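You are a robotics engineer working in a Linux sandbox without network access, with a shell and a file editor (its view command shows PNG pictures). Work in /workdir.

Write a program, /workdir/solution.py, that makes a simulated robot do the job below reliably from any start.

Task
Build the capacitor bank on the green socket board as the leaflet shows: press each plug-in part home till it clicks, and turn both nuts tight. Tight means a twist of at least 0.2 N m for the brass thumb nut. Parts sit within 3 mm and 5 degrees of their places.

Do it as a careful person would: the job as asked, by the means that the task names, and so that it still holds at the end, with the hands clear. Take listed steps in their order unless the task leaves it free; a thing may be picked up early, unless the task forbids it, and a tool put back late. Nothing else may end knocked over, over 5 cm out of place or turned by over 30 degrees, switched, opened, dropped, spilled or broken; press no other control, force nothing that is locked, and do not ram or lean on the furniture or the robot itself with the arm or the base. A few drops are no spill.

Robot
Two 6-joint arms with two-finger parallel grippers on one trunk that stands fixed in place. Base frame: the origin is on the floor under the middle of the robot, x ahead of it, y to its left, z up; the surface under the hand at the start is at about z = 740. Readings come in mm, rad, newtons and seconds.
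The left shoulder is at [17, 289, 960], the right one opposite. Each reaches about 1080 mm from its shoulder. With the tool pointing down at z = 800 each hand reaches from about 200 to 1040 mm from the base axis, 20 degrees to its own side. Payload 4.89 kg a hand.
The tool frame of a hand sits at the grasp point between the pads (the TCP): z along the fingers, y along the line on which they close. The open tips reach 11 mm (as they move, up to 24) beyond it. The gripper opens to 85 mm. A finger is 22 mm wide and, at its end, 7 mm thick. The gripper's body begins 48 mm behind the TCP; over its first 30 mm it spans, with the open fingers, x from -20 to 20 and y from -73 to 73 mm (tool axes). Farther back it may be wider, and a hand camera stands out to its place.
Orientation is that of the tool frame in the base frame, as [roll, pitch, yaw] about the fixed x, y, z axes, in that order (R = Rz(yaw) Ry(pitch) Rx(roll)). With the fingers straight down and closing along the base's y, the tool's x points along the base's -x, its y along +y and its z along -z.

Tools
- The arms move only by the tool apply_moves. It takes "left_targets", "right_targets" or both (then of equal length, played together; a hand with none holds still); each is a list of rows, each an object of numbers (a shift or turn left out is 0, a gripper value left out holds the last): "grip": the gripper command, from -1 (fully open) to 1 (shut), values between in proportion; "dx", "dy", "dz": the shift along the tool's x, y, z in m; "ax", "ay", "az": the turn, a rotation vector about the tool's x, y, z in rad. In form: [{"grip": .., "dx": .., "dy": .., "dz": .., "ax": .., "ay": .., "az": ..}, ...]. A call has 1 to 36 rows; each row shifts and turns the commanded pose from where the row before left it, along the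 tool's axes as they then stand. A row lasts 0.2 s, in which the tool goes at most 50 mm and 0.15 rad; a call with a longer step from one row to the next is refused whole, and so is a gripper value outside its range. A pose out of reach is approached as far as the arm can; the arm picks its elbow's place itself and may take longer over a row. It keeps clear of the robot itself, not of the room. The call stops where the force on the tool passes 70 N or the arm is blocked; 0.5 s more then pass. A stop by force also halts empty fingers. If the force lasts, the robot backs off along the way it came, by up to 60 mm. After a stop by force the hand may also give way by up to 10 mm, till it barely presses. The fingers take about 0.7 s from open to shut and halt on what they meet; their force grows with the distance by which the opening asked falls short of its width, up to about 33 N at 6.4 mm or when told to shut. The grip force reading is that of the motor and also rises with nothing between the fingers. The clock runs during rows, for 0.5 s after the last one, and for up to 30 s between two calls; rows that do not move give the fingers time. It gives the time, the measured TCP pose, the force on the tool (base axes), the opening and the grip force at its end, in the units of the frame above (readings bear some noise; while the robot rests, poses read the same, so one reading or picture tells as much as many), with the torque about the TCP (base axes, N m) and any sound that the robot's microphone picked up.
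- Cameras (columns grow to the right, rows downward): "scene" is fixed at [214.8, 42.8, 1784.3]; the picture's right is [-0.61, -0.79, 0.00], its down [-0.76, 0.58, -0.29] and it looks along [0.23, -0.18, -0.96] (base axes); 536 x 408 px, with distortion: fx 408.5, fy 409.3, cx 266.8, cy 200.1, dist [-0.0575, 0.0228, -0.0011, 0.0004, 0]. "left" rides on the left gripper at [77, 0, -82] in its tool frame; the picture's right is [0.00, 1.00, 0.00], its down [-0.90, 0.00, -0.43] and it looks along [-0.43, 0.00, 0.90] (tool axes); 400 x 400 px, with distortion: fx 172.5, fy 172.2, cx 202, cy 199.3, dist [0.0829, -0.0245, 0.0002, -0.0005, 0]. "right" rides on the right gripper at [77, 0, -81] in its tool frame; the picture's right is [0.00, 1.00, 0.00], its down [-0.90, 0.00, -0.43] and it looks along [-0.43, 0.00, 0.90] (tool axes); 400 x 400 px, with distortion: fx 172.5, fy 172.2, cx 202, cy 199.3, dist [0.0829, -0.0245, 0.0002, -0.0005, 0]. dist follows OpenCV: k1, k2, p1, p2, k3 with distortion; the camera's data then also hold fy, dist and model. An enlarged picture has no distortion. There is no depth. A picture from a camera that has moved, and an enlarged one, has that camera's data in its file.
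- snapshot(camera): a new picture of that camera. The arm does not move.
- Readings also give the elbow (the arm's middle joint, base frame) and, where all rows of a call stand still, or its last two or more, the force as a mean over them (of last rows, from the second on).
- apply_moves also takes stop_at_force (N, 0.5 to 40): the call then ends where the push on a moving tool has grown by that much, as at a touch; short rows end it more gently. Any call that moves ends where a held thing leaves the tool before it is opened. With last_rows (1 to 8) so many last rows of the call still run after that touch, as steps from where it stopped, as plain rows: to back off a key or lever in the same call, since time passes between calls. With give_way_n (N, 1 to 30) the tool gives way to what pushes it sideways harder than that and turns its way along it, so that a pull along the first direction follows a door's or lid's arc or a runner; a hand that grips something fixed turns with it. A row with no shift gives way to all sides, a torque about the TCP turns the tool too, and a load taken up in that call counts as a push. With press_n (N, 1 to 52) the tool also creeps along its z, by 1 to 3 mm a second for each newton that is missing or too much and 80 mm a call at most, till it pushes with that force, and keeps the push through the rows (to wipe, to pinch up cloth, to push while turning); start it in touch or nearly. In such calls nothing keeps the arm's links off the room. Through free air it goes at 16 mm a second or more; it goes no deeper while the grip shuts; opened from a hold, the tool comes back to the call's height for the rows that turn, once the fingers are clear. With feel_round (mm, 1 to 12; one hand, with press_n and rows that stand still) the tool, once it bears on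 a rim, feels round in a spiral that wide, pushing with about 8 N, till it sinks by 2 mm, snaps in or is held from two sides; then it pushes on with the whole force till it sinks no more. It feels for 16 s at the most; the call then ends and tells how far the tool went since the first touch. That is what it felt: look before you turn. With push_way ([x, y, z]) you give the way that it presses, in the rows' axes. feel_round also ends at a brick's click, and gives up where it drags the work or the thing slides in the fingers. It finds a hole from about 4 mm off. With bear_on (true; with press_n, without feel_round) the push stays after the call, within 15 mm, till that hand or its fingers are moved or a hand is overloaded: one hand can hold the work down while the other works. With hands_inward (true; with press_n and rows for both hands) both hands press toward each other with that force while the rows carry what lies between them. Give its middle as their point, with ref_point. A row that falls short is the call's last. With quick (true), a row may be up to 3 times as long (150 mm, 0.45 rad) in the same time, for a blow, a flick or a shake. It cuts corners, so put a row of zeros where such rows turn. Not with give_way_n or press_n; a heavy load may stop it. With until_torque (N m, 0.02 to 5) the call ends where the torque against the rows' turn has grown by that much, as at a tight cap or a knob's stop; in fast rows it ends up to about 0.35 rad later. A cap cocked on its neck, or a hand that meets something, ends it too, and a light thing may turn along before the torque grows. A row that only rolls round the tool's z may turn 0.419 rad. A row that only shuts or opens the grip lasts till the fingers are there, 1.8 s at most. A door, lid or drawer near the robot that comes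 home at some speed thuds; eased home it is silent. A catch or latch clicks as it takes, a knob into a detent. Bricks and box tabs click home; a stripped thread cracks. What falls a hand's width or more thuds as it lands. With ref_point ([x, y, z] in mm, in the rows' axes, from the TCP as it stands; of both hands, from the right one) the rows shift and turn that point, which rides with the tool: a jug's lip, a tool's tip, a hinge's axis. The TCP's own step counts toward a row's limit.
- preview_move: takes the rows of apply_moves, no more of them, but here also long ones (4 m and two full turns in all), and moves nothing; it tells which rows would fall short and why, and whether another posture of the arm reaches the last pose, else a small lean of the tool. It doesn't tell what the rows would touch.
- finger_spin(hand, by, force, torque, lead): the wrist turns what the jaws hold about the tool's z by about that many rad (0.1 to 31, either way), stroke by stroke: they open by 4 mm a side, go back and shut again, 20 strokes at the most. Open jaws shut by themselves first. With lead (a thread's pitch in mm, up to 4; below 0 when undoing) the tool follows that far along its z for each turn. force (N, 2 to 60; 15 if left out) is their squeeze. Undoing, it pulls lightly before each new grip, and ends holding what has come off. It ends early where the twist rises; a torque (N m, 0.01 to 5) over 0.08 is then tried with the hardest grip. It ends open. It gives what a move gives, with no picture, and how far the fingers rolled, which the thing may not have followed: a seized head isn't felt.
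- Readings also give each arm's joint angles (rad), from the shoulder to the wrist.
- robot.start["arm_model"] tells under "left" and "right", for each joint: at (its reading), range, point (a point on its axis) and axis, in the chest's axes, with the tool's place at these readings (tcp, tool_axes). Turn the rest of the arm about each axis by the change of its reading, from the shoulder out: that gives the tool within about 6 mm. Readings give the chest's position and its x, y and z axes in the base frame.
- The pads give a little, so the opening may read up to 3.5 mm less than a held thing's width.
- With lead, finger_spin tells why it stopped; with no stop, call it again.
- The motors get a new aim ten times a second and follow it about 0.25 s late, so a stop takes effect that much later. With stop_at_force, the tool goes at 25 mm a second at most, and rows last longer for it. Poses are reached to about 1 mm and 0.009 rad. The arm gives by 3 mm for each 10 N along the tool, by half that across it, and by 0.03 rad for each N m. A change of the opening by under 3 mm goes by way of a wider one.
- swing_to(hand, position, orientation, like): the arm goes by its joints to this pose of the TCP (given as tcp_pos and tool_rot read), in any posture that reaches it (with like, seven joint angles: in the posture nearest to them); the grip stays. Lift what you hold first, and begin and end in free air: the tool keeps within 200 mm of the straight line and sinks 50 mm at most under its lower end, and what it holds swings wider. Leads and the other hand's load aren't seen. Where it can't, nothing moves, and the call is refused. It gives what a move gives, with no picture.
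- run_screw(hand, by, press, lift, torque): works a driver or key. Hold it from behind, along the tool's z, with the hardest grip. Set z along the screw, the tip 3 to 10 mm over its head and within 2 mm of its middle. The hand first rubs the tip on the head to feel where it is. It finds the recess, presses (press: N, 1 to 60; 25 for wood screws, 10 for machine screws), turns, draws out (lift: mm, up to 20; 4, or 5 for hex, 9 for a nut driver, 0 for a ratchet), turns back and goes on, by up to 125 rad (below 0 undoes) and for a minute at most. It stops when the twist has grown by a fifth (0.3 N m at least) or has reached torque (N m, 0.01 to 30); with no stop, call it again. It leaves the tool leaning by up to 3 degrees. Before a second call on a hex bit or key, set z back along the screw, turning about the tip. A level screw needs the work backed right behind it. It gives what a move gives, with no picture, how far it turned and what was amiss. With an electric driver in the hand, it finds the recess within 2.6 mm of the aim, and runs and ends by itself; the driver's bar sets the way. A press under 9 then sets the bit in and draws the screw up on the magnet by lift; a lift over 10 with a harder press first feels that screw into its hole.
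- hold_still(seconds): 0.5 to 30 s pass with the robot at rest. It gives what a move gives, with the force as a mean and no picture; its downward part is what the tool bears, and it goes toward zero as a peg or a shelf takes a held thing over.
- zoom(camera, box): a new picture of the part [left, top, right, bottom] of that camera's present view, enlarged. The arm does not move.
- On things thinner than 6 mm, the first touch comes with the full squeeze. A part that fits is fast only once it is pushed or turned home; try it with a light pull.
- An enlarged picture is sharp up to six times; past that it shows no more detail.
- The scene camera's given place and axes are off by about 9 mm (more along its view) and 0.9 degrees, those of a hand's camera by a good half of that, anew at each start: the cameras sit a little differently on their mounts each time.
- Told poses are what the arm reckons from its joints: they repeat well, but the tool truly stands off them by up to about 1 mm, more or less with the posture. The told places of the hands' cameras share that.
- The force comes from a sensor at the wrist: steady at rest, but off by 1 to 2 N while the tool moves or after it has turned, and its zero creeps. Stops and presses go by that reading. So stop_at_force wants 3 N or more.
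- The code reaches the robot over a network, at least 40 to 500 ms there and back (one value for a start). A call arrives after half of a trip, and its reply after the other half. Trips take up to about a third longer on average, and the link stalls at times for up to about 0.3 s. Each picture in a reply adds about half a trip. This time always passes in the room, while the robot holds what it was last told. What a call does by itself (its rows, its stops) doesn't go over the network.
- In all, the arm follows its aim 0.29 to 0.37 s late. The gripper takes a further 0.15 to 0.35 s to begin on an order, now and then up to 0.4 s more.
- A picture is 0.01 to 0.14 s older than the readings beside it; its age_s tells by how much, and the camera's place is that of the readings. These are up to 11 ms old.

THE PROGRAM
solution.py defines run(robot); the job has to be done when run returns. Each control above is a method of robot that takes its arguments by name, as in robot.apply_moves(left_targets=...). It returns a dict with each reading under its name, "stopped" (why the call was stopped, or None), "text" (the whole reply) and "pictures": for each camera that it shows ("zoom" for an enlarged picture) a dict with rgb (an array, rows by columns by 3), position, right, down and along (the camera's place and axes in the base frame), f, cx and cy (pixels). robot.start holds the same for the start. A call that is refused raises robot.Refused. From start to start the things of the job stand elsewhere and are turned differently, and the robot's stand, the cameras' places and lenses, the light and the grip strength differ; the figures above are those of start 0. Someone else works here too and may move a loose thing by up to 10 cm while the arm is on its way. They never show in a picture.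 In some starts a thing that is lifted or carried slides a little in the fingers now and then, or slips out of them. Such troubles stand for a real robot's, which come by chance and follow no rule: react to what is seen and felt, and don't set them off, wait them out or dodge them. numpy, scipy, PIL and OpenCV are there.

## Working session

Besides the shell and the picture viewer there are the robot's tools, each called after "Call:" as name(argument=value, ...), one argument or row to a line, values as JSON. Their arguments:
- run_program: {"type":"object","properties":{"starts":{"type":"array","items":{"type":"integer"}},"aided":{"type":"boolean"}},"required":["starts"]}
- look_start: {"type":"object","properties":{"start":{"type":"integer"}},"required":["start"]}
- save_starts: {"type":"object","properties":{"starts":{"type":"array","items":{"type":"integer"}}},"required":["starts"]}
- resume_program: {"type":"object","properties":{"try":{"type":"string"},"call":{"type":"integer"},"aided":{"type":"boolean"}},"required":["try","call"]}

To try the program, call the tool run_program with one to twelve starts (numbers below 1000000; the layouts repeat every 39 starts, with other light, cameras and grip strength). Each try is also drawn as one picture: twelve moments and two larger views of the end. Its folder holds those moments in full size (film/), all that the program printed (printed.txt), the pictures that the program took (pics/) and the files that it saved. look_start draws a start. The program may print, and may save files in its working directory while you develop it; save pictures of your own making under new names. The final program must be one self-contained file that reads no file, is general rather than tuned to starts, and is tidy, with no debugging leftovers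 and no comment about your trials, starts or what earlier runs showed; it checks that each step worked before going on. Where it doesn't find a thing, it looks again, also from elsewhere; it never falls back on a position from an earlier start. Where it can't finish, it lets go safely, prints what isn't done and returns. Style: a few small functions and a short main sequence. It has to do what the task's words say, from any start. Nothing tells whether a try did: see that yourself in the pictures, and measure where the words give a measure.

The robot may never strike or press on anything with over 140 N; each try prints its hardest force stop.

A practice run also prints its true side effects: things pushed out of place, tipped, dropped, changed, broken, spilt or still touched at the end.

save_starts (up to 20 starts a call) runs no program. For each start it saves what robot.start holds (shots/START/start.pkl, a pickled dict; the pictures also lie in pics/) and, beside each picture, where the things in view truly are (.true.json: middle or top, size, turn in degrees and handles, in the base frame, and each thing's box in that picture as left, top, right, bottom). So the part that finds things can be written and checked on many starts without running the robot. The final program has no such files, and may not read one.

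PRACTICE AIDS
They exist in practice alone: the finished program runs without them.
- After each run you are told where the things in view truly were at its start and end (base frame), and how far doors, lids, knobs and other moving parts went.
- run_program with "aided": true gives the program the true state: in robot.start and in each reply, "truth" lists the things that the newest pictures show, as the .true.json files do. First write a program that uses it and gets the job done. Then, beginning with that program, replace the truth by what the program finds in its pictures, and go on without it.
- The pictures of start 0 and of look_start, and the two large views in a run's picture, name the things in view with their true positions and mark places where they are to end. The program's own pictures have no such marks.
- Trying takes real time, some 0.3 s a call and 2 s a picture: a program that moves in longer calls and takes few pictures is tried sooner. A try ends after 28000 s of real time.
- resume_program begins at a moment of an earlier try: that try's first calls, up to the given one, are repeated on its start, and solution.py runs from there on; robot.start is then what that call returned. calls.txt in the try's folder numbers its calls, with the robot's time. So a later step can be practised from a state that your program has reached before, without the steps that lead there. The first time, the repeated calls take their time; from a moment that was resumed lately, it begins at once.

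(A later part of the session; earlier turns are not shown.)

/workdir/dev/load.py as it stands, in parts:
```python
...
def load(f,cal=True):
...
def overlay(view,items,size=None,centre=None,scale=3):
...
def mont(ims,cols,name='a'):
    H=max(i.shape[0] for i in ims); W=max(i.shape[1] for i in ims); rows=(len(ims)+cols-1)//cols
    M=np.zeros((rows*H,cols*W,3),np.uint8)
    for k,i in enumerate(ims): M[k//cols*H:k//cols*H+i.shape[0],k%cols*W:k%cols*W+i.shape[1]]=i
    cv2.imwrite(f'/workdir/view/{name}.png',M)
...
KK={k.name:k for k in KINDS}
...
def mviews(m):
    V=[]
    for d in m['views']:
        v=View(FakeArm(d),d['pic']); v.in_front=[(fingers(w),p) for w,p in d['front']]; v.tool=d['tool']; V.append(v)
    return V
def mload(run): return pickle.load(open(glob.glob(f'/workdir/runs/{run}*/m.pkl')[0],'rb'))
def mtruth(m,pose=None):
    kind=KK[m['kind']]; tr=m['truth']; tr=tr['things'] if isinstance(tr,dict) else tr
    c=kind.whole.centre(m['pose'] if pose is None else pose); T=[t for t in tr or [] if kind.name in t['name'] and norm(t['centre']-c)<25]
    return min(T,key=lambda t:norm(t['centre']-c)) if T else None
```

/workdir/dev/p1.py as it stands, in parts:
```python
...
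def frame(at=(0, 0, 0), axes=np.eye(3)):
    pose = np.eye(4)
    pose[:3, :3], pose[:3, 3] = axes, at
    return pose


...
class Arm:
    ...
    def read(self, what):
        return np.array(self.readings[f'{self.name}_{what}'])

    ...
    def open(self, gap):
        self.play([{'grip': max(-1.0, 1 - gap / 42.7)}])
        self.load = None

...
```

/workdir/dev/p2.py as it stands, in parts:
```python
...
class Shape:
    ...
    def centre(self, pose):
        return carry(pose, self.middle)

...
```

Call:
run_program(
  starts=[1,7],
  aided=true,
)

```text
start 1: the program ran to its end; ended at 779 s after 421 calls; force stops 0; side effects: none; picture: runs/015_start1/film.png
truly, at the start (base frame, mm): red clamp bar middle [483.0, -78.0, 755.0], turned -81.0 degrees; yellow tank capacitor middle [363.0, 156.0, 750.0], turned 124.0 degrees; yellow tank capacitor middle [440.0, 64.0, 750.0], turned -93.0 degrees; yellow tank capacitor middle [354.0, 87.0, 750.0], turned -23.0 degrees; yellow tank capacitor middle [317.0, 199.0, 750.0], turned -72.0 degrees; yellow tank capacitor middle [732.0, 295.0, 750.0], turned -46.0 degrees; yellow tank capacitor middle [707.0, 142.0, 750.0], turned 165.0 degrees; blue current sensor middle [704.0, 13.0, 748.0], turned -177.0 degrees; white bleeder resistor middle [566.0, -261.0, 753.0], turned 141.0 degrees; brass thumb nut middle [782.0, -192.0, 749.0], turned -73.0 degrees; brass thumb nut middle [762.0, -260.0, 749.0], turned 77.0 degrees; antistatic pad middle [545.0, 208.0, 747.0], turned -90.0 degrees; antistatic pad middle [648.0, 210.0, 747.0], turned -94.0 degrees; socket board middle [600.0, -20.0, 778.0], turned -90.0 degrees; bar rest middle [483.0, -78.0, 745.0], turned -81.0 degrees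; antistatic pad middle [652.0, -246.0, 747.0], turned -90.0 degrees
truly, at the end (base frame, mm): red clamp bar middle [483.0, -78.0, 755.0], turned -81.0 degrees; yellow tank capacitor middle [620.0, -62.0, 774.0], turned -90.0 degrees; yellow tank capacitor middle [620.0, -90.0, 774.0], turned -90.0 degrees; yellow tank capacitor middle [620.0, -34.0, 774.0], turned -90.0 degrees; yellow tank capacitor middle [620.0, -6.0, 774.0], turned 90.0 degrees; yellow tank capacitor middle [620.0, 50.0, 774.0], turned 90.0 degrees; yellow tank capacitor middle [620.0, 22.0, 774.0], turned 90.0 degrees; blue current sensor middle [562.0, 32.0, 776.0], turned -90.0 degrees; white bleeder resistor middle [566.0, -261.0, 753.0], turned 141.0 degrees; brass thumb nut middle [782.0, -192.0, 749.0], turned -73.0 degrees; brass thumb nut middle [762.0, -260.0, 749.0], turned 77.0 degrees; yellow patch lead middle [526.0, -464.0, 743.0]; yellow patch plug middle [640.0, -431.0, 747.0], turned -90.0 degrees; orange patch lead middle [526.0, -582.0, 743.0]; yellow patch plug middle [640.0, -497.0, 747.0], turned -90.0 degrees; antistatic pad middle [545.0, 208.0, 747.0], turned -90.0 degrees
Trying again: the capacitor is no longer where it was.
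Trying again: the right hand did not get through: None.
Trying again: no sensor could be lifted.
Trying again: no sensor could be lifted.
Trying again: no sensor could be lifted.
Trying again: no sensor could be lifted.
Trying again: no sensor could be lifted.
Trying again: no sensor could be lifted.
Trying again: no sensor could be lifted.
Stopped: the sensor could not be fitted.
Not fitted: sensor, resistor, clamp bar, thumb nut, thumb nut

start 7: the program ran to its end; ended at 1409 s after 420 calls; force stops 0; side effects: none; picture: runs/015_start7/film.png
truly, at the start (base frame, mm): red clamp bar middle [591.0, 71.0, 755.0], turned -91.0 degrees; yellow tank capacitor middle [489.0, 134.0, 750.0], turned 146.0 degrees; yellow tank capacitor middle [445.0, 73.0, 750.0], turned 157.0 degrees; yellow tank capacitor middle [833.0, 272.0, 750.0], turned 0.0 degrees; yellow tank capacitor middle [832.0, 318.0, 750.0], turned -178.0 degrees; yellow tank capacitor middle [724.0, 355.0, 767.0], turned -45.0 degrees; yellow tank capacitor middle [827.0, 180.0, 750.0], turned -175.0 degrees; blue current sensor middle [834.0, -79.0, 748.0], turned -140.0 degrees; white bleeder resistor middle [660.0, -105.0, 753.0], turned 112.0 degrees; brass thumb nut middle [825.0, -131.0, 749.0], turned 6.0 degrees; brass thumb nut middle [744.0, -286.0, 749.0], turned 103.0 degrees; antistatic pad middle [752.0, -146.0, 747.0], turned -90.0 degrees; antistatic pad middle [645.0, 308.0, 747.0], turned -90.0 degrees; antistatic pad middle [747.0, 316.0, 747.0], turned -91.0 degrees; yellow patch lead middle [626.0, -364.0, 743.0]; yellow patch plug middle [741.0, -331.0, 747.0], turned -90.0 degrees
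truly, at the end (base frame, mm): red clamp bar middle [718.0, 80.0, 800.0], turned -90.0 degrees; yellow tank capacitor middle [719.0, 66.0, 774.0], turned 90.0 degrees; yellow tank capacitor middle [719.0, 94.0, 774.0], turned 90.0 degrees; yellow tank capacitor middle [719.0, 10.0, 774.0], turned 90.0 degrees; yellow tank capacitor middle [718.0, 38.0, 774.0], turned 90.0 degrees; yellow tank capacitor middle [719.0, 150.0, 774.0], turned -90.0 degrees; yellow tank capacitor middle [719.0, 122.0, 774.0], turned -90.0 degrees; blue current sensor middle [661.0, 132.0, 776.0], turned 90.0 degrees; white bleeder resistor middle [660.0, 29.0, 767.0], turned 90.0 degrees; brass thumb nut middle [718.0, -22.0, 814.0], turned -23.0 degrees; brass thumb nut middle [719.0, 182.0, 814.0], turned 92.0 degrees; yellow patch lead middle [626.0, -364.0, 743.0]; orange patch lead middle [626.0, -482.0, 743.0]; antistatic pad middle [645.0, 308.0, 747.0], turned -90.0 degrees; yellow patch plug middle [741.0, -397.0, 747.0], turned -90.0 degrees; orange patch plug middle [741.0, -449.0, 747.0], turned -90.0 degrees
Trying again: the capacitor needs a better grip.
The capacitor bank is built.
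```

```bash
cd /workdir; grep -v "STOCK\|CALL apply" runs/015_start1/log.txt | cut -c1-200 | sed -n 1,200p | grep -n "TROUBLE\|sensor\|let_go\|set_in" ; echo; tail -75 runs/015_start7/log.txt | cut -c1-260
```

```text
9:  139 #72  set_in True at [0.5 0.2 1.1]
10:  142 #75   let_go ag 1.00 moved [0.2 0.1 1.1] 0.4 err [ 0.2 -0.4  1.7] tilt 0.4/0
19:  209 #111  set_in True at [0.2 0.2 1.3]
20:  212 #114   let_go ag 1.00 moved [0.2 0.2 1.2] 0.4 err [ 0.2 -0.2  1.8] tilt 0.4/0
29:  281 #149  set_in True at [-0.2  1.1  0.5]
30:  284 #152   let_go ag 1.00 moved [-0.1  0.2  1.3] 0.4 err [-0.2 -0.3  1.9] tilt 0.4/0
34:  305 #163 TROUBLE in pick_up the capacitor is no longer where it was
44:  379 #201  set_in True at [ 0.  -0.4  1.5]
45:  382 #204   let_go ag 1.00 moved [0.1 0.3 1.4] 0.5 err [ 0.1 -0.2  1.9] tilt 0.5/0
54:  453 #239  set_in True at [0.5 0.4 1.2]
55:  456 #242   let_go ag 1.00 moved [0.2 0.4 1.8] 0.2 err [ 0.2 -0.1  2.3] tilt 0.1/0
64:  523 #278  set_in True at [0.2 1.  1. ]
65:  526 #281   let_go ag 0.95 moved [0.2 0.3 1.5] 0.4 err [ 0.2 -0.1  2.1] tilt 0.4/0
66:  537 #287  inspect sensor [703.   16.5 747.9] 0.96 [([704.0, 17.0, 749.0], 0.92, 'err [-0.3 -0.1  1.3] tilt 90.0/90')]
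67:  537 #287 PICK sensor [703.5  16.9 749.3] sc 0.92 l w34 lean90.0 u15.0 d5.0 a136 tilt 0 play 7 c4.4 -> w16 lean0.0 u0.0 d13.0 a584
74:  599 #318  set_in True at [ 0.4 -2.  -2.6]
75:  603 #320 TROUBLE in let_go the right hand did not get through: None
76:  621 #335 TROUBLE in choose no sensor could be lifted
77:  647 #349 TROUBLE in choose no sensor could be lifted
78:  670 #363 TROUBLE in choose no sensor could be lifted
79:  693 #377 TROUBLE in choose no sensor could be lifted
80:  718 #391 TROUBLE in choose no sensor could be lifted
81:  741 #405 TROUBLE in choose no sensor could be lifted
82:  764 #419 TROUBLE in choose no sensor could be lifted

  438 #208 PICK capacitor [538.3 300.6 751.2] sc 1.00 l w42 lean90.0 u15.0 d5.0 a144 tilt 0 play 7 c4.9 -> w42 lean0.0 u0.0 d0.0 a256
  451 #213   pick_up ag 1.00 moved [ 0.   0.1 -0.5] 0.2 err [-0.6  0.7  0.8] tilt 89.9/90
  461 #218  measure l 1 w42 lean90.0 u15.3 d4.8 a144 moved [0.3 0.  0.2] -0.0 ag 1.00 gap 42.0 err [-0.4 -0.5 -0.2] tilt 89.6/90
  475 #224  measure l 2 w42 lean90.0 u15.4 d4.8 a144 moved [0.1 0.  0. ] 0.1 ag 1.00 gap 42.0 err [-0.4  0.   0.8] tilt 44.9/45
  488 #231  measure r 2 w42 lean0.0 u0.0 d-0.0 a264 moved [ 0. -0.  0.] 0.0 ag 1.00 gap 42.0 err [-0.5  0.1  0.9] tilt 44.9/45
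  495 #233  done hand_over
  498 #235  measure r 1 w42 lean0.0 u-0.0 d0.1 a280 moved [-0.   0.  -0.1] 0.0 ag 0.97 gap 42.0 err [-0.9  1.2  0.6] tilt 0.2/0
  509 #238   CALL apply_moves r {'press_n': 16, 'feel_round': 4} stop: stopped in row 2 (right hand): it sank and bears again, or is held from two sides; the commanded pose is now the measured one heard: snap tcp [720.0, 39.3, 801.3] F [-0.3, 0.3, 2.1] ['stopp
  509 #238  set_in True at [0.3 0.7 0.6]
  512 #241   let_go ag 1.00 moved [0.2 0.1 1.2] 0.3 err [-0.   0.6  1.5] tilt 0.3/0
  525 #247  inspect capacitor [836.6 272.3 752.2] 0.92 [([837.0, 271.0, 750.0], 0.99, 'err [-0.2 -0.7  0.3] tilt 90.0/90')]
  525 #247 PICK capacitor [836.8 271.3 750.3] sc 0.99 l w42 lean90.0 u-15.0 d3.0 a120 tilt 0 play 7 c5.0 -> w42 lean0.0 u0.0 d0.0 a256
  537 #252   pick_up ag 0.97 moved [-0.1  0.2 -0. ] 0.3 err [-0.3 -0.4  0.3] tilt 89.8/90
  547 #257  measure l 1 w42 lean90.0 u-15.1 d3.1 a144 moved [-0.1  0.  -0.1] 0.0 ag 0.95 gap 42.0 err [-0.4  0.6 -0.4] tilt 89.6/90
  559 #263  measure l 2 w42 lean90.0 u-15.2 d3.3 a144 moved [-0.1 -0.  -0.2] 0.0 ag 0.99 gap 42.0 err [0.3 0.8 0.5] tilt 44.7/45
  572 #270  measure r 2 w42 lean0.0 u0.2 d-0.2 a280 moved [ 0.2 -0.1  0.2] 0.0 ag 0.99 gap 42.0 err [0.6 1.3 0.9] tilt 44.7/45
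  579 #272  done hand_over
  582 #274  measure r 1 w42 lean0.0 u0.2 d-0.2 a280 moved [ 0. -0.  0.] 0.0 ag 0.98 gap 42.0 err [0.4 1.4 0.3] tilt 0.1/1
  593 #277   CALL apply_moves r {'press_n': 16, 'feel_round': 4} stop: stopped in row 2 (right hand): it sank and bears again, or is held from two sides; the commanded pose is now the measured one heard: snap tcp [720.4, 11.4, 801.3] F [0.8, 0.9, 0.9] ['stoppe
  593 #277  set_in True at [0.3 0.5 0.3]
  596 #280   let_go ag 0.95 moved [0.3 0.1 1. ] 0.7 err [0.2 0.6 1.3] tilt 0.7/1
  607 #286  inspect sensor [836.  -82.6 749.4] 0.95 [([837.0, -82.0, 750.0], 0.98, 'err [ 0.5 -0.3  1.7] tilt 90.0/90')]
  607 #286 PICK sensor [837.1 -82.4 749.7] sc 0.98 r w34 lean90.0 u15.0 d0.0 a80 tilt 0 play 5 c6.0 -> w16 lean0.0 u0.0 d13.0 a584
  620 #291   pick_up ag 0.86 moved [-0.   0.1  0. ] 0.2 err [ 0.5 -0.2  1.8] tilt 90.0/90
  631 #296  measure r 1 w34 lean92.0 u12.1 d-3.4 a48 moved [-2.9 -0.   3.4] -2.0 ag 0.96 gap 34.0 err [-0.8  1.4 -1.5] tilt 91.9/90
  650 #303  measure r 2 w34 lean90.2 u13.2 d-2.0 a56 moved [ 1.1 -0.  -1.4] 1.8 ag 0.99 gap 34.0 err [-0.4 -0.5 -0.3] tilt 24.4/24
  662 #310  measure l 2 w16 lean0.0 u-0.0 d13.1 a584 moved [-0.   0.  -0.1] 0.0 ag 0.87 gap 16.3 err [-0.6 -0.1 -0.6] tilt 24.0/24
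  670 #312  done hand_over
  673 #314  measure l 1 w16 lean0.0 u-0.1 d13.2 a584 moved [-0.1  0.  -0. ] -0.0 ag 0.85 gap 16.3 err [ 0.6 -0.4 -1.2] tilt 0.2/0
  683 #317   CALL apply_moves l {'press_n': 16, 'feel_round': 4} stop: stopped in row 2 (left hand): it sank and bears again, or is held from two sides; the commanded pose is now the measured one heard: snap tcp [661.8, 132.3, 789.3] F [-0.3, 0.1, 1.6] ['stopp
  683 #317  set_in True at [ 0.3 -0.5 -0.7]
  687 #320   let_go ag 0.91 moved [ 0.3 -0.1  0.6] 0.3 err [ 0.   0.4 -0.1] tilt 0.1/0
  699 #326  inspect resistor [ 659.2 -105.   758.4] 0.94 [([660.0, -105.0, 759.0], 0.99, 'err [-0.2  0.1  1.9] tilt 0.0/0')]
  699 #326 PICK resistor [ 659.8 -104.9  758.9] sc 0.99 r w14 lean0.0 u0.0 d7.0 a308 tilt 0 play 7 c1.9 -> direct
  710 #331   pick_up ag 0.97 moved [ 0.   0.3 -0.4] 0.1 err [-0.2  0.4  1.5] tilt 0.1/0
  720 #336  measure r 1 w14 lean0.0 u0.0 d7.0 a308 moved [0. 0. 0.] -0.0 ag 0.93 gap 14.1 err [ 0.2 -0.4  1.3] tilt 0.2/1
  723 #338  measure r 1 w14 lean0.0 u0.1 d6.9 a308 moved [ 0. -0.  0.] -0.0 ag 0.95 gap 14.1 err [0.3 0.1 0.8] tilt 0.4/1
  733 #341   CALL apply_moves r {'press_n': 16, 'feel_round': 4} stop: stopped in row 2 (right hand): it sank and bears again, or is held from two sides; the commanded pose is now the measured one heard: snap tcp [662.1, 28.4, 789.4] F [-0.1, 0.8, 2.1] ['stopp
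  733 #341  set_in True at [0.3 0.1 0.8]
  737 #344   let_go ag 1.00 moved [ 0.1 -0.   0.7] 0.1 err [-0.  -0.6  1.1] tilt 0.1/0
  749 #350  inspect clamp bar [591.6  70.  755.8] 1.00 [([591.0, 71.0, 756.0], 1.0, 'err [ 0.  -0.3  1.3] tilt 0.0/0')]
  749 #350 PICK clamp bar [591.   70.7 756.3] sc 1.00 l w22 lean0.0 u0.0 d3.0 a132 tilt 0 play 7 c3.5 -> direct
  759 #354   pick_up ag 1.00 moved [ 0.1  0.  -0.4] 0.4 err [ 0.2 -0.2  0.9] tilt 0.4/0
  769 #359  measure l 1 w22 lean0.0 u0.0 d2.9 a132 moved [0.  0.1 0.1] 0.0 ag 0.99 gap 22.0 err [0.1 0.2 1.2] tilt 0.5/0
  772 #361  measure l 1 w22 lean0.1 u-0.0 d2.9 a132 moved [-0.   0.1  0. ] 0.0 ag 0.98 gap 22.0 err [0.1 0.6 1.2] tilt 0.3/1
  784 #364   CALL apply_moves l {'press_n': 9, 'feel_round': 3} stop: stopped in row 2 (left hand): it sank and bears again, or is held from two sides; the commanded pose is now the measured one heard: None tcp [718.4, 81.1, 822.0] F [0.8, 0.2, 0.4] ['stopped 
  784 #364  set_in True at [-1.1  0.5  0.9]
  788 #367   let_go ag 0.93 moved [-0.7 -0.2  0.9] 0.3 err [0.1 0.3 1.2] tilt 0.3/0
  801 #373  inspect thumb nut [ 742.9 -286.2  745.9] 1.00 [([744.0, -286.0, 750.0], 1.0, 'err [-0.3 -0.   1.3] tilt 0.0/0')]
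  801 #373 PICK thumb nut [ 743.7 -286.   750.3] sc 1.00 r w26 lean0.0 u0.0 d5.0 a72 tilt 0 play 7 c6.1 -> direct
  810 #377   pick_up ag 0.98 moved [ 0.   0.3 -0.5] 0.0 err [-0.3  0.2  0.9] tilt 0.0/0
  820 #382  measure r 1 w26 lean0.0 u-0.0 d5.0 a72 moved [-0. -0.  0.] -0.0 ag 1.00 gap 26.0 err [0.3 0.3 1.6] tilt 0.5/0
  824 #384  measure r 1 w26 lean0.0 u-0.0 d5.0 a72 moved [-0. -0.  0.] -0.0 ag 0.99 gap 26.0 err [-0.6 -0.1  1.4] tilt 0.1/1
  836 #387   CALL apply_moves r {'press_n': 9, 'feel_round': 3} stop: stopped in row 2 (right hand): it sank and bears again, or is held from two sides; the commanded pose is now the measured one heard: None tcp [719.5, 182.4, 839.3] F [0.4, 1.3, 0.9] ['stoppe
  836 #387  set_in True at [-0.   0.2  6.1]
  902 #388   CALL finger_spin r {'by': 31, 'lead': 1, 'torque': 0.3} stop: None heard: None tcp [719.6, 184.0, 836.0] F [1.7, 2.5, 2.0] ['fingers rolled: 17.802']
  967 #389   CALL finger_spin r {'by': 31, 'lead': 1, 'torque': 0.3} stop: None heard: None tcp [719.3, 182.7, 833.0] F [1.5, 2.6, 1.4] ['fingers rolled: 15.708']
 1026 #390   CALL finger_spin r {'by': 31, 'lead': 1, 'torque': 0.3} stop: the twist at the wrist rose to the torque asked for heard: None tcp [719.0, 182.6, 831.2] F [-0.4, -0.1, -0.4] ['fingers rolled: 6.964']
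 1091 #391   CALL finger_spin r {'by': 31, 'lead': 1, 'torque': 0.3} stop: the twist at the wrist rose to the torque asked for heard: None tcp [719.5, 182.5, 829.6] F [-2.5, -2.0, -2.1] ['fingers rolled: 7.505']
 1091 #391  done tighten
 1095 #394   let_go ag 0.97 moved [-0.1  0.1  1.2] 0.1 err [ 0.5 -0.4  1.6] tilt 0.1/0
 1104 #398  inspect thumb nut [ 824.6 -131.   750.9] 1.00 [([824.0, -131.0, 749.0], 1.0, 'err [-0.6  0.1 -0. ] tilt 0.0/0')]
 1104 #398 PICK thumb nut [ 824.4 -130.9  749. ] sc 1.00 r w26 lean0.0 u0.0 d5.0 a72 tilt 0 play 7 c6.1 -> direct
 1113 #402   pick_up ag 0.99 moved [ 0.1 -0.   0.5] 0.1 err [-0.5  0.1  0.4] tilt 0.1/0
 1122 #407  measure r 1 w26 lean0.0 u-0.0 d5.0 a72 moved [-0.  0. -0.] -0.0 ag 1.00 gap 25.6 err [ 0.3 -0.2  0.8] tilt 0.1/0
 1125 #409  measure r 1 w26 lean0.0 u-0.0 d5.0 a72 moved [-0.  0.  0.] -0.0 ag 1.00 gap 25.6 err [0.2 0.1 1. ] tilt 0.1/0
 1137 #412   CALL apply_moves r {'press_n': 9, 'feel_round': 3} stop: stopped in row 2 (right hand): it sank and bears again, or is held from two sides; the commanded pose is now the measured one heard: None tcp [718.4, -21.9, 837.8] F [-1.8, -0.6, 0.8] ['stop
 1137 #412  set_in True at [-1.4 -0.2  4.6]
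 1205 #413   CALL finger_spin r {'by': 31, 'lead': 1, 'torque': 0.3} stop: None heard: None tcp [718.2, -22.2, 835.7] F [2.3, 2.4, 2.6] ['fingers rolled: 17.977']
 1270 #414   CALL finger_spin r {'by': 31, 'lead': 1, 'torque': 0.3} stop: None heard: None tcp [718.8, -22.1, 834.5] F [1.9, 2.2, 2.6] ['fingers rolled: 15.708']
 1333 #415   CALL finger_spin r {'by': 31, 'lead': 1, 'torque': 0.3} stop: the twist at the wrist rose to the torque asked for heard: None tcp [718.2, -21.2, 832.6] F [-2.0, -2.2, -0.8] ['fingers rolled: 7.976']
 1401 #416   CALL finger_spin r {'by': 31, 'lead': 1, 'torque': 0.3} stop: the twist at the wrist rose to the torque asked for heard: None tcp [718.0, -22.3, 829.3] F [2.7, 2.1, 1.4] ['fingers rolled: 13.125']
 1401 #416  done tighten
 1405 #419   let_go ag 0.79 moved [-1.  -0.1  1.5] 0.4 err [1.  0.4 1.9] tilt 0.4/0
 1409 #420 END real 2096
```

```bash
cd /workdir; grep -v "STOCK" runs/015_start1/log.txt | cut -c1-330 | grep -A12 "PICK sensor"; sed -n 312,323p runs/015_start1/calls.txt | cut -c1-300; grep -B12 -A3 "better grip" runs/015_start7/log.txt | cut -c1-220
```

```text
  537 #287 PICK sensor [703.5  16.9 749.3] sc 0.92 l w34 lean90.0 u15.0 d5.0 a136 tilt 0 play 7 c4.4 -> w16 lean0.0 u0.0 d13.0 a584
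  548 #292   pick_up ag 0.85 moved [ 0.1  0.  -0.3] 0.1 err [-0.1 -0.1  1. ] tilt 90.0/90
  557 #297  measure l 1 w34 lean91.9 u16.0 d4.4 a120 moved [1.  0.  0.6] -1.9 ag 0.91 gap 34.1 err [0.1 0.7 0.6] tilt 91.9/90
  569 #303  measure l 2 w34 lean91.9 u16.0 d4.5 a124 moved [ 0.  -0.  -0.1] 0.0 ag 0.95 gap 34.1 err [-0.4 -0.2  1.1] tilt 45.9/44
  579 #310  measure r 2 w16 lean0.0 u-0.1 d13.0 a584 moved [-0.1  0.  -0. ] -0.0 ag 0.81 gap 16.4 err [-0.3 -0.1  0.4] tilt 45.5/45
  585 #312  done hand_over
  589 #314  measure r 1 w16 lean5.4 u-3.7 d9.0 a476 moved [-3.6  0.   4. ] 5.4 ag 0.99 gap 16.4 err [-0.3 -3.4 -3.3] tilt 5.6/0
  598 #317   CALL apply_moves r {'press_n': 16, 'feel_round': 4} stop: stopped in row 2 (right hand): it sank and bears again, or is held from two sides; the commanded pose is now the measured one heard: None tcp [562.0, 34.7, 792.4] F [0.4, -1.1, 1.9] ['stopped in row 2 (right hand): it sank and bears again, or is held from two
  599 #318   CALL apply_moves r {'press_n': 28} stop: None heard: snap tcp [562.1, 34.1, 791.4] F [-4.9, -7.0, 24.6] []
  599 #318  set_in True at [ 0.4 -2.  -2.6]
  603 #320 TROUBLE in let_go the right hand did not get through: None
  621 #335 TROUBLE in choose no sensor could be lifted
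  647 #349 TROUBLE in choose no sensor could be lifted
312 585.4 s apply_moves
313 589.1 s apply_moves
314 589.3 s zoom
315 590.8 s apply_moves
316 594.7 s apply_moves
317 598.1 s apply_moves
318 599.3 s apply_moves
319 601.6 s apply_moves
320 603.2 s apply_moves
321 605.5 s apply_moves
322 607.1 s apply_moves
323 610.0 s apply_moves
  338 #160  measure l 2 w42 lean90.0 u-15.2 d7.2 a192 moved [-0.1 -0.  -0.1] -0.0 ag 0.99 gap 42.0 err [-0.   0.5  0.3] tilt 45.3/46
  350 #167  measure r 2 w42 lean0.0 u0.2 d-0.2 a280 moved [ 0.2 -0.   0.2] 0.0 ag 0.98 gap 42.0 err [ 0.  -0.2  0.7] tilt 45.2/46
  358 #169  done hand_over
  360 #171  measure r 1 w42 lean0.0 u0.2 d-0.3 a280 moved [0.  0.  0.1] 0.0 ag 0.96 gap 42.0 err [0.4 1.  0.9] tilt 0.1/1
  371 #174   CALL apply_moves r {'press_n': 16, 'feel_round': 4} stop: stopped in row 2 (right hand): it sank and bears again, or is held from two sides; the commanded pose is now the measured one heard: snap tcp [720.4,
  371 #174  set_in True at [0.6 0.2 0.8]
  374 #177   let_go ag 1.00 moved [0.3 0.1 1.3] 0.5 err [0.1 0.6 1.6] tilt 0.5/0
  386 #183  inspect capacitor [837.2 270.9 748.6] 1.00 [([836.0, 318.0, 751.0], 0.99, 'err [0.5 0.2 1.1] tilt 90.0/90'), ([837.0, 272.0, 752.0], 0.93, 'err [-0.4  0.2  2.1] tilt 90.0/90')]
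  395 #188  inspect capacitor [834.6 315.6 758.7] 0.99 [([836.0, 319.0, 752.0], 0.99, 'err [0.4 0.4 2.1] tilt 90.0/90'), ([837.0, 272.0, 752.0], 0.92, 'err [-0.4  0.3  2.2] tilt 90.0/90')]
  395 #188 PICK capacitor [836.3 318.5 752.1] sc 0.99 l w32 lean90.0 u-8.0 d-6.0 a44 tilt 0 play 3.5 c12.2 -> aside
  407 #193   pick_up ag 1.00 moved [ 0.2  0.1 -0.8] 0.2 err [0.6 0.6 1.3] tilt 89.8/90
  417 #198  measure l 1 w32 lean90.0 u-7.8 d-6.1 a44 moved [0.2 0.  0.1] -0.0 ag 0.96 gap 31.9 err [0.6 0.6 1.1] tilt 89.9/90
  417 #198 TROUBLE in attempt the capacitor needs a better grip
  428 #201   CALL apply_moves l {'stop_at_force': 4} stop: stopped in row 21 (left hand): the force on the tool changed by as much as was asked; the commanded pose now lies on the row's line, as far along as the tool got
  432 #203  done lay_aside
  438 #208  inspect capacitor [537.8 302.5 750. ] 1.00 [([538.0, 301.0, 751.0], 1.0, 'err [-0.6  0.6  1.2] tilt 90.0/90')]
```

View /workdir/runs/015_start7/film.png

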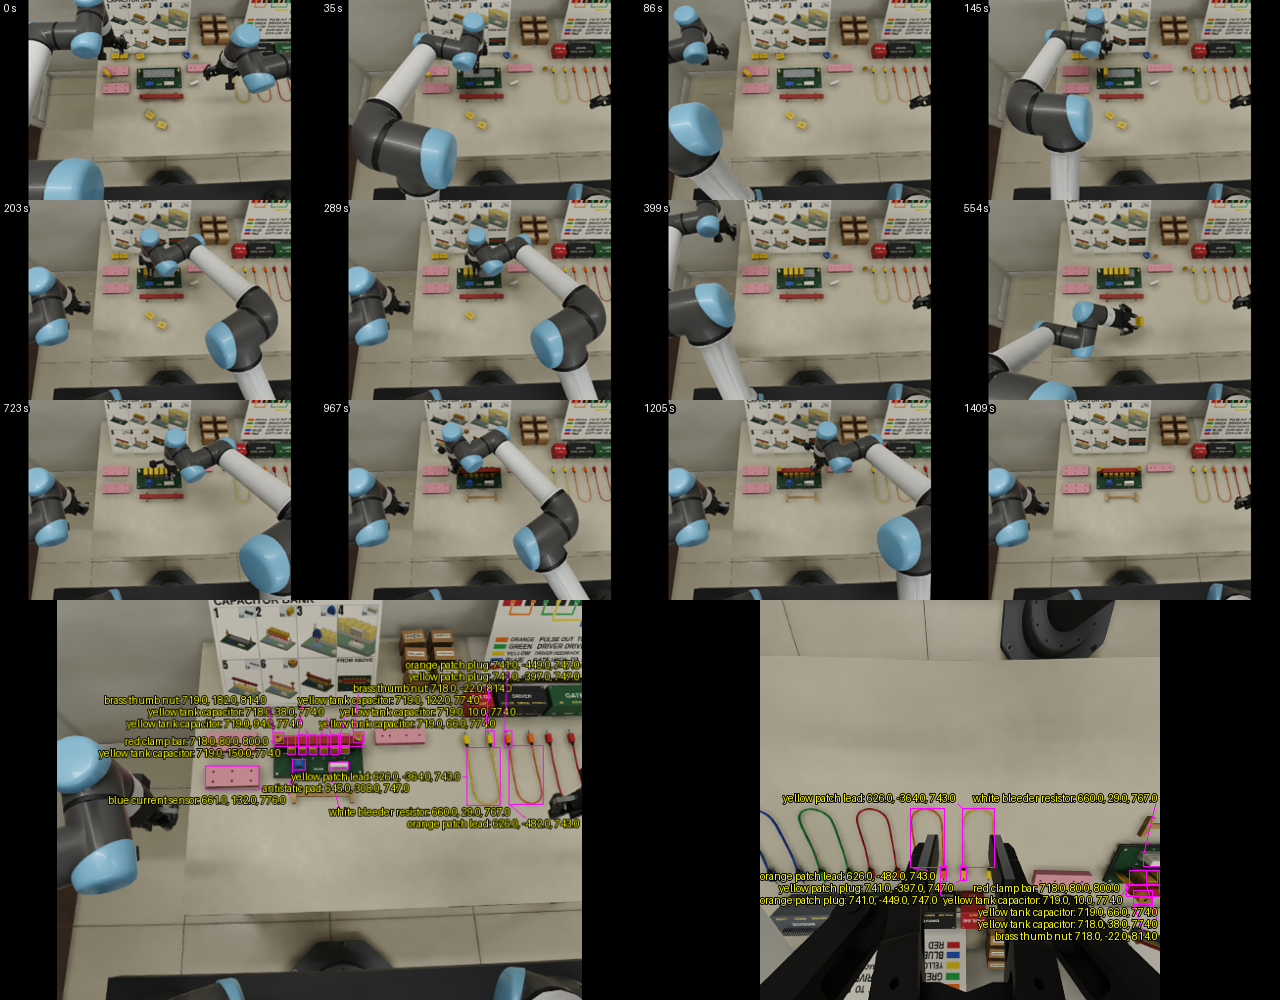

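```bash
cd /workdir; cat > solution.py <<'E'
import numpy as np
def run(robot):
    def show(tag,r): print(tag,{k:r[k] for k in r if k.startswith('right') and k[6:] in('tcp_pos','tool_rot','force','moment','grip_width')},r.get('stopped'),r.get('heard'))
    show('start',robot.start)
    if robot.start['t']<700:
        show('hold',robot.hold_still(seconds=1))
        show('open',robot.apply_moves(right_targets=[{'grip':1-25/42.7}]))
        show('up',robot.apply_moves(right_targets=[{'dz':-0.012}]*3+[{'dx':0.0}]))
        show('hold',robot.hold_still(seconds=1))
    else:
        print(robot.start['text'][:900])
        show('shut',robot.apply_moves(right_targets=[{'grip':1}]))
        r=robot.apply_moves(right_targets=[{'az':0.01}]*30,until_torque=0.25); show('turn',r); print(r['text'][:600])
        show('hold',robot.hold_still(seconds=1))
        show('open',robot.apply_moves(right_targets=[{'grip':0.2}]))
        show('shut',robot.apply_moves(right_targets=[{'grip':1}]))
        r=robot.apply_moves(right_targets=[{'az':0.01}]*30,until_torque=0.25); show('turn',r)
        show('open',robot.apply_moves(right_targets=[{'grip':0.2}]))
E
```

```text
(no output)
```

Call:
resume_program(
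  try="runs/015_start1",
  call=318,
)

```text
start 1: the program ran to its end; ended at 607 s after 4 calls; force stops 0; side effects: none; picture: runs/016_start1/film.png
truly, at the start (base frame, mm): red clamp bar middle [483.0, -78.0, 755.0], turned -81.0 degrees; yellow tank capacitor middle [363.0, 156.0, 750.0], turned 124.0 degrees; yellow tank capacitor middle [440.0, 64.0, 750.0], turned -93.0 degrees; yellow tank capacitor middle [354.0, 87.0, 750.0], turned -23.0 degrees; yellow tank capacitor middle [317.0, 199.0, 750.0], turned -72.0 degrees; yellow tank capacitor middle [732.0, 295.0, 750.0], turned -46.0 degrees; yellow tank capacitor middle [707.0, 142.0, 750.0], turned 165.0 degrees; blue current sensor middle [704.0, 13.0, 748.0], turned -177.0 degrees; white bleeder resistor middle [566.0, -261.0, 753.0], turned 141.0 degrees; brass thumb nut middle [782.0, -192.0, 749.0], turned -73.0 degrees; brass thumb nut middle [762.0, -260.0, 749.0], turned 77.0 degrees; antistatic pad middle [545.0, 208.0, 747.0], turned -90.0 degrees; antistatic pad middle [648.0, 210.0, 747.0], turned -94.0 degrees; socket board middle [600.0, -20.0, 778.0], turned -90.0 degrees; bar rest middle [483.0, -78.0, 745.0], turned -81.0 degrees; antistatic pad middle [652.0, -246.0, 747.0], turned -90.0 degrees
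truly, at the end (base frame, mm): red clamp bar middle [483.0, -78.0, 755.0], turned -81.0 degrees; yellow tank capacitor middle [620.0, -62.0, 774.0], turned -90.0 degrees; yellow tank capacitor middle [620.0, -90.0, 774.0], turned -90.0 degrees; yellow tank capacitor middle [620.0, -34.0, 774.0], turned -90.0 degrees; yellow tank capacitor middle [620.0, -6.0, 774.0], turned 90.0 degrees; yellow tank capacitor middle [620.0, 50.0, 774.0], turned 90.0 degrees; yellow tank capacitor middle [620.0, 22.0, 774.0], turned 90.0 degrees; blue current sensor middle [562.0, 32.0, 776.0], turned -90.0 degrees; white bleeder resistor middle [566.0, -261.0, 753.0], turned 141.0 degrees; brass thumb nut middle [782.0, -192.0, 749.0], turned -73.0 degrees; brass thumb nut middle [762.0, -260.0, 749.0], turned 77.0 degrees; socket board middle [600.0, -20.0, 778.0], turned -90.0 degrees; bar rest middle [483.0, -78.0, 745.0], turned -81.0 degrees; antistatic pad middle [545.0, 208.0, 747.0], turned -90.0 degrees; antistatic pad middle [648.0, 210.0, 747.0], turned -94.0 degrees; leaflet middle [863.0, 55.0, 873.0], turned -93.0 degrees
start {'right_tcp_pos': [562.0, 34.3, 791.2], 'right_tool_rot': [3.138, 0.08, 1.565], 'right_force': [-4.9, -7.0, 24.6], 'right_moment': [0.04, 0.3, -0.03], 'right_grip_width': 16.4} None snap
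hold {'right_tcp_pos': [562.0, 34.0, 790.7], 'right_tool_rot': [3.138, 0.084, 1.565], 'right_force': [-5.2, -7.9, 22.8], 'right_moment': [-0.03, 0.26, -0.01], 'right_grip_width': 16.4} None None
open {'right_tcp_pos': [561.9, 33.9, 790.6], 'right_tool_rot': [3.14, 0.085, 1.566], 'right_force': [0.5, 0.1, 0.5], 'right_moment': [-0.03, 0.07, -0.01], 'right_grip_width': 24.8} None None
up {'right_tcp_pos': [561.8, 37.9, 817.3], 'right_tool_rot': [3.138, 0.085, 1.566], 'right_force': [0.4, 0.1, -0.3], 'right_moment': [0.01, 0.06, -0.02], 'right_grip_width': 24.8} None None
hold {'right_tcp_pos': [561.8, 37.8, 817.2], 'right_tool_rot': [3.14, 0.085, 1.566], 'right_force': [0.6, 0.4, -0.3], 'right_moment': [-0.05, 0.07, -0.01], 'right_grip_width': 24.8} None None
```

Call:
resume_program(
  try="runs/015_start7",
  call=390,
)

```text
start 7: the program ran to its end; ended at 1039 s after 7 calls; force stops 0; side effects: none; picture: runs/017_start7/film.png
truly, at the start (base frame, mm): red clamp bar middle [591.0, 71.0, 755.0], turned -91.0 degrees; yellow tank capacitor middle [489.0, 134.0, 750.0], turned 146.0 degrees; yellow tank capacitor middle [445.0, 73.0, 750.0], turned 157.0 degrees; yellow tank capacitor middle [833.0, 272.0, 750.0], turned 0.0 degrees; yellow tank capacitor middle [832.0, 318.0, 750.0], turned -178.0 degrees; yellow tank capacitor middle [724.0, 355.0, 767.0], turned -45.0 degrees; yellow tank capacitor middle [827.0, 180.0, 750.0], turned -175.0 degrees; blue current sensor middle [834.0, -79.0, 748.0], turned -140.0 degrees; white bleeder resistor middle [660.0, -105.0, 753.0], turned 112.0 degrees; brass thumb nut middle [825.0, -131.0, 749.0], turned 6.0 degrees; brass thumb nut middle [744.0, -286.0, 749.0], turned 103.0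 degrees; antistatic pad middle [752.0, -146.0, 747.0], turned -90.0 degrees; antistatic pad middle [645.0, 308.0, 747.0], turned -90.0 degrees; antistatic pad middle [747.0, 316.0, 747.0], turned -91.0 degrees; yellow patch lead middle [626.0, -364.0, 743.0]; yellow patch plug middle [741.0, -331.0, 747.0], turned -90.0 degrees
truly, at the end (base frame, mm): red clamp bar middle [719.0, 81.0, 800.0], turned -90.0 degrees; yellow tank capacitor middle [720.0, 67.0, 774.0], turned 90.0 degrees; yellow tank capacitor middle [720.0, 95.0, 774.0], turned 90.0 degrees; yellow tank capacitor middle [720.0, 11.0, 774.0], turned 90.0 degrees; yellow tank capacitor middle [720.0, 39.0, 774.0], turned 90.0 degrees; yellow tank capacitor middle [720.0, 151.0, 774.0], turned -90.0 degrees; yellow tank capacitor middle [720.0, 123.0, 774.0], turned -90.0 degrees; blue current sensor middle [662.0, 132.0, 776.0], turned 90.0 degrees; white bleeder resistor middle [662.0, 29.0, 767.0], turned 90.0 degrees; brass thumb nut middle [825.0, -131.0, 749.0], turned 6.0 degrees; brass thumb nut middle [719.0, 183.0, 814.0], turned 94.0 degrees; socket board middle [700.0, 80.0, 778.0], turned -90.0 degrees; antistatic pad middle [747.0, 316.0, 747.0], turned -91.0 degrees; antistatic pad middle [645.0, 308.0, 747.0], turned -90.0 degrees; bar rest middle [591.0, 71.0, 745.0], turned -91.0 degrees; leaflet middle [955.0, 126.0, 873.0], turned -90.0 degrees
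4
right_gripper_force: 0.1
right_joint angles: [0.593, 1.18, 0.0, 0.518, 1.703, 1.581, 0.332]
right_elbow: [381.9, -195.0, 1122.1]
chest position: [0.2, 0.1, 960.0]
chest axes: [[1.0, 0.0, 0.0], [0.0, 1.0, 0.0], [0.0, 0.0, 1.0]]
fingers rolled: 6.964
strokes: 6
stopped: the twist at the wrist rose to the torque asked for
shut {'right_tcp_pos': [719.0, 182.5, 831.3], 'right_tool_rot': [-3.134, 0.009, -2.88], 'right_force': [0.3, 0.1, -0.4], 'right_moment': [-0.01, -0.06, 0.08], 'right_grip_width': 25.3} None None
turn {'right_tcp_pos': [719.0, 182.5, 831.3], 'right_tool_rot': [-3.137, 0.009, -2.887], 'right_force': [0.0, -0.2, 0.0], 'right_moment': [0.05, 0.0, -0.03], 'right_grip_width': 25.6} stopped in row 4 (right hand): the torque grew by the amount asked; the commanded pose is now the measured one None
t: 1029.4
left_tcp_pos: [449.8, 400.2, 999.9]
left_tool_rot: [3.14, 0.004, 3.14]
left_force: [2.7, -2.1, -6.2]
left_moment: [0.25, 0.24, 0.14]
left_grip_width: 31.2
left_gripper_force: 0.1
left_joint angles: [-0.3, -0.248, 0.0, 2.157, 1.915, 1.571, -0.302]
left_elbow: [-37.0, 383.0, 1372.0]
right_tcp_pos: [719.0, 182.5, 831.3]
right_tool_rot: [-3.137, 0.009, -2.887]
right_force: [0.0, -0.2, 0.0]
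right_moment: [0.05, 0.0, -0.03]
right_grip_width: 25.6
right_gripper_force: 24.9
right_joint angles: [0.592, 1.178, 0.0, 0.52, 1.705, 1.58, 0.337]
right_elbow: [382.0, -195.0, 1122.9]
right joints all
hold {'right_tcp_pos': [719.0, 182.5, 831.3], 'right_tool_rot': [-3.136, 0.009, -2.882], 'right_force': [0.7, -0.1, 0.3], 'right_moment': [-0.09, 0.01, 0.07], 'right_grip_width': 25.3} None None
open {'right_tcp_pos': [719.0, 182.5, 831.2], 'right_tool_rot': [-3.136, 0.009, -2.882], 'right_force': [0.0, 0.2, -0.2], 'right_moment': [-0.02, -0.02, 0.0], 'right_grip_width': 34.4} None None
shut {'right_tcp_pos': [719.0, 182.5, 831.3], 'right_tool_rot': [-3.136, 0.009, -2.882], 'right_force': [0.3, 0.7, 0.1], 'right_moment': [-0.02, -0.08, 0.03], 'right_grip_width': 25.3} None None
turn {'right_tcp_pos': [719.0, 182.5, 831.3], 'right_tool_rot': [-3.138, 0.009, -2.887], 'right_force': [0.1, -0.8, 0.0], 'right_moment': [0.12, 0.04, -0.02], 'right_grip_width': 25.6} stopped in row 4 (right hand): the torque grew by the amount asked; the commanded pose is now the measured one None
open {'right_tcp_pos': [719.0, 182.5, 831.3], 'right_tool_rot': [-3.138, 0.009, -2.885], 'right_force': [0.4, -0.2, 0.0], 'right_moment': [0.04, 0.07, -0.01], 'right_grip_width': 34.4} None None
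```

Call:
resume_program(
  try="runs/015_start7",
  call=389,
)

```text
start 7: the program ran to its end; ended at 991 s after 7 calls; force stops 0; side effects: none; picture: runs/018_start7/film.png
truly, at the start (base frame, mm): red clamp bar middle [591.0, 71.0, 755.0], turned -91.0 degrees; yellow tank capacitor middle [489.0, 134.0, 750.0], turned 146.0 degrees; yellow tank capacitor middle [445.0, 73.0, 750.0], turned 157.0 degrees; yellow tank capacitor middle [833.0, 272.0, 750.0], turned 0.0 degrees; yellow tank capacitor middle [832.0, 318.0, 750.0], turned -178.0 degrees; yellow tank capacitor middle [724.0, 355.0, 767.0], turned -45.0 degrees; yellow tank capacitor middle [827.0, 180.0, 750.0], turned -175.0 degrees; blue current sensor middle [834.0, -79.0, 748.0], turned -140.0 degrees; white bleeder resistor middle [660.0, -105.0, 753.0], turned 112.0 degrees; brass thumb nut middle [825.0, -131.0, 749.0], turned 6.0 degrees; brass thumb nut middle [744.0, -286.0, 749.0], turned 103.0 degrees; antistatic pad middle [752.0, -146.0, 747.0], turned -90.0 degrees; antistatic pad middle [645.0, 308.0, 747.0], turned -90.0 degrees; antistatic pad middle [747.0, 316.0, 747.0], turned -91.0 degrees; yellow patch lead middle [626.0, -364.0, 743.0]; yellow patch plug middle [741.0, -331.0, 747.0], turned -90.0 degrees
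truly, at the end (base frame, mm): red clamp bar middle [722.0, 75.0, 800.0], turned -92.0 degrees; yellow tank capacitor middle [722.0, 61.0, 774.0], turned 88.0 degrees; yellow tank capacitor middle [723.0, 89.0, 774.0], turned 88.0 degrees; yellow tank capacitor middle [721.0, 5.0, 774.0], turned 88.0 degrees; yellow tank capacitor middle [721.0, 33.0, 774.0], turned 88.0 degrees; yellow tank capacitor middle [724.0, 145.0, 774.0], turned -92.0 degrees; yellow tank capacitor middle [723.0, 117.0, 774.0], turned -92.0 degrees; blue current sensor middle [666.0, 128.0, 776.0], turned 88.0 degrees; white bleeder resistor middle [663.0, 25.0, 767.0], turned 88.0 degrees; brass thumb nut middle [825.0, -131.0, 749.0], turned 6.0 degrees; brass thumb nut middle [725.0, 177.0, 815.0], turned -37.0 degrees; socket board middle [702.0, 75.0, 778.0], turned -92.0 degrees; antistatic pad middle [747.0, 316.0, 747.0], turned -91.0 degrees; antistatic pad middle [645.0, 308.0, 747.0], turned -90.0 degrees; bar rest middle [591.0, 71.0, 745.0], turned -91.0 degrees; leaflet middle [955.0, 126.0, 873.0], turned -90.0 degrees
s: [-0.3, -0.248, 0.0, 2.157, 1.915, 1.571, -0.302]
left_elbow: [-37.0, 383.0, 1372.0]
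right_tcp_pos: [719.3, 182.5, 833.0]
right_tool_rot: [3.135, 0.003, 1.049]
right_force: [1.5, 2.6, 1.4]
right_mean force: [1.68, 2.47, 1.49]
right_moment: [-0.36, 0.22, -0.22]
right_grip_width: 39.1
right_gripper_force: 0.1
right_joint angles: [0.592, 1.187, 0.0, 0.496, 1.682, 1.578, 2.684]
right_elbow: [382.9, -194.0, 1119.1]
chest position: [0.2, 0.1, 960.0]
chest axes: [[1.0, 0.0, 0.0], [0.0, 1.0, 0.0], [0.0, 0.0, 1.0]]
fingers rolled: 15.708
strokes: 6
shut {'right_tcp_pos': [719.4, 182.6, 833.1], 'right_tool_rot': [3.136, 0.003, 1.049], 'right_force': [2.0, 2.6, 1.8], 'right_moment': [-0.33, 0.28, -0.21], 'right_grip_width': 25.3} None None
turn {'right_tcp_pos': [719.3, 182.5, 833.0], 'right_tool_rot': [3.135, 0.0, 0.749], 'right_force': [-0.3, 0.0, -0.2], 'right_moment': [-0.03, -0.08, 0.01], 'right_grip_width': 25.3} None None
t: 975.8
left_tcp_pos: [449.8, 400.2, 999.9]
left_tool_rot: [3.14, 0.004, 3.14]
left_force: [2.7, -1.6, -5.3]
left_moment: [0.19, 0.25, 0.14]
left_grip_width: 31.2
left_gripper_force: 0.0
left_joint angles: [-0.3, -0.248, 0.0, 2.157, 1.915, 1.571, -0.302]
left_elbow: [-37.0, 383.0, 1372.0]
right_tcp_pos: [719.3, 182.5, 833.0]
right_tool_rot: [3.135, 0.0, 0.749]
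right_force: [-0.3, 0.0, -0.2]
right_moment: [-0.03, -0.08, 0.01]
right_grip_width: 25.3
right_gripper_force: 24.6
right_joint angles: [0.592, 1.183, 0.0, 0.503, 1.689, 1.578, 2.985]
right_elbow: [383.1, -195.0, 1119.9]
right joints all
hold {'right_tcp_pos': [719.3, 182.5, 833.0], 'right_tool_rot': [3.135, 0.0, 0.749], 'right_force': [-0.4, 0.0, -0.1], 'right_moment': [-0.05, -0.1, 0.01], 'right_grip_width': 25.3} None None
open {'right_tcp_pos': [719.4, 182.5, 833.0], 'right_tool_rot': [3.135, -0.002, 0.749], 'right_force': [-0.4, 0.3, 0.3], 'right_moment': [-0.03, -0.06, 0.0], 'right_grip_width': 34.4} None None
shut {'right_tcp_pos': [719.3, 182.5, 833.1], 'right_tool_rot': [3.135, -0.002, 0.751], 'right_force': [0.1, 0.4, 0.4], 'right_moment': [-0.06, 0.0, 0.0], 'right_grip_width': 25.3} None None
turn {'right_tcp_pos': [724.9, 176.1, 833.0], 'right_tool_rot': [-3.122, -0.004, 0.653], 'right_force': [0.2, 11.5, 0.4], 'right_moment': [-0.04, 0.02, 0.0], 'right_grip_width': 25.3} None None
open {'right_tcp_pos': [724.8, 176.2, 833.0], 'right_tool_rot': [-3.122, -0.004, 0.653], 'right_force': [0.2, 0.2, 0.2], 'right_moment': [-0.04, 0.03, 0.01], 'right_grip_width': 34.4} None None
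```

```bash
cd /workdir; cat dev/s.py; cat > dev/t9.py <<'E'
exec(open('/workdir/dev/load.py').read())
ims=[]
for run,ts in (('015_start1',(557,579,589)),('015_start7',(631,673,662))):
    for m in mload(run):
        if m['tag']=='measure' and any(abs(m['t']-t)<1 for t in ts):
            k=KK[m['kind']]; V=mviews(m); tr=mtruth(m)
            pose=m['expected'] if m['t']!=631 else m['pose']
            pose=frame(np.array(tr['centre'])-k.whole.centre(pose))@pose
            ims.append(overlay(V[0],[(k,pose)],size=60,centre=k.centre(pose),scale=4.5))
            print(run,m['t'],tr)
mont(ims,3)
E
python dev/t9.py
```

```text
# usage: s.py run cols size t1 t2 ... : overlays of kept fits at those times
exec(open('/workdir/dev/load.py').read())
cols=int(sys.argv[1]); sc=float(sys.argv[2]); ims=[]
for a in sys.argv[3:]:
    if '_' in a: M=mload(a); continue
    m=min(M,key=lambda m:abs(m['t']-float(a)))
    for v in mviews(m):
        im=overlay(v,[(KK[m['kind']],m['pose'])],scale=2); im=cv2.resize(im,None,fx=sc/2,fy=sc/2,interpolation=cv2.INTER_AREA)
        ims.append(cv2.putText(im,'%s %.0f'%(m['tag'],m['t']),(3,14),0,.5,(0,0,255),1))
mont(ims,cols)
015_start1 556.7 {'name': 'blue current sensor', 'centre': [704.0, 14.0, 842.0], 'size': [34.0, 16.0, 42.0], 'yaw': -177.0, 'tilt': 90, 'foot_top_z': [834.0, 850.0]}
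015_start1 579.3 {'name': 'blue current sensor', 'centre': [430.0, 2.0, 856.0], 'size': [34.0, 16.0, 42.0], 'yaw': 0.0, 'tilt': 45, 'foot_top_z': [835.0, 877.0]}
015_start1 589.1 {'name': 'blue current sensor', 'centre': [562.0, 32.0, 855.0], 'size': [34.0, 16.0, 42.0], 'yaw': -90.0, 'tilt': 0, 'foot_top_z': [834.0, 876.0]}
015_start7 630.6 {'name': 'blue current sensor', 'centre': [834.0, -79.0, 840.0], 'size': [34.0, 16.0, 42.0], 'yaw': -140.0, 'tilt': 90, 'foot_top_z': [832.0, 848.0]}
015_start7 662.1 {'name': 'blue current sensor', 'centre': [431.0, -2.0, 856.0], 'size': [34.0, 16.0, 42.0], 'yaw': 0.0, 'tilt': 24, 'foot_top_z': [833.0, 879.0]}
015_start7 673.3 {'name': 'blue current sensor', 'centre': [662.0, 132.0, 857.0], 'size': [34.0, 16.0, 42.0], 'yaw': 90.0, 'tilt': 0, 'foot_top_z': [835.0, 878.0]}
```

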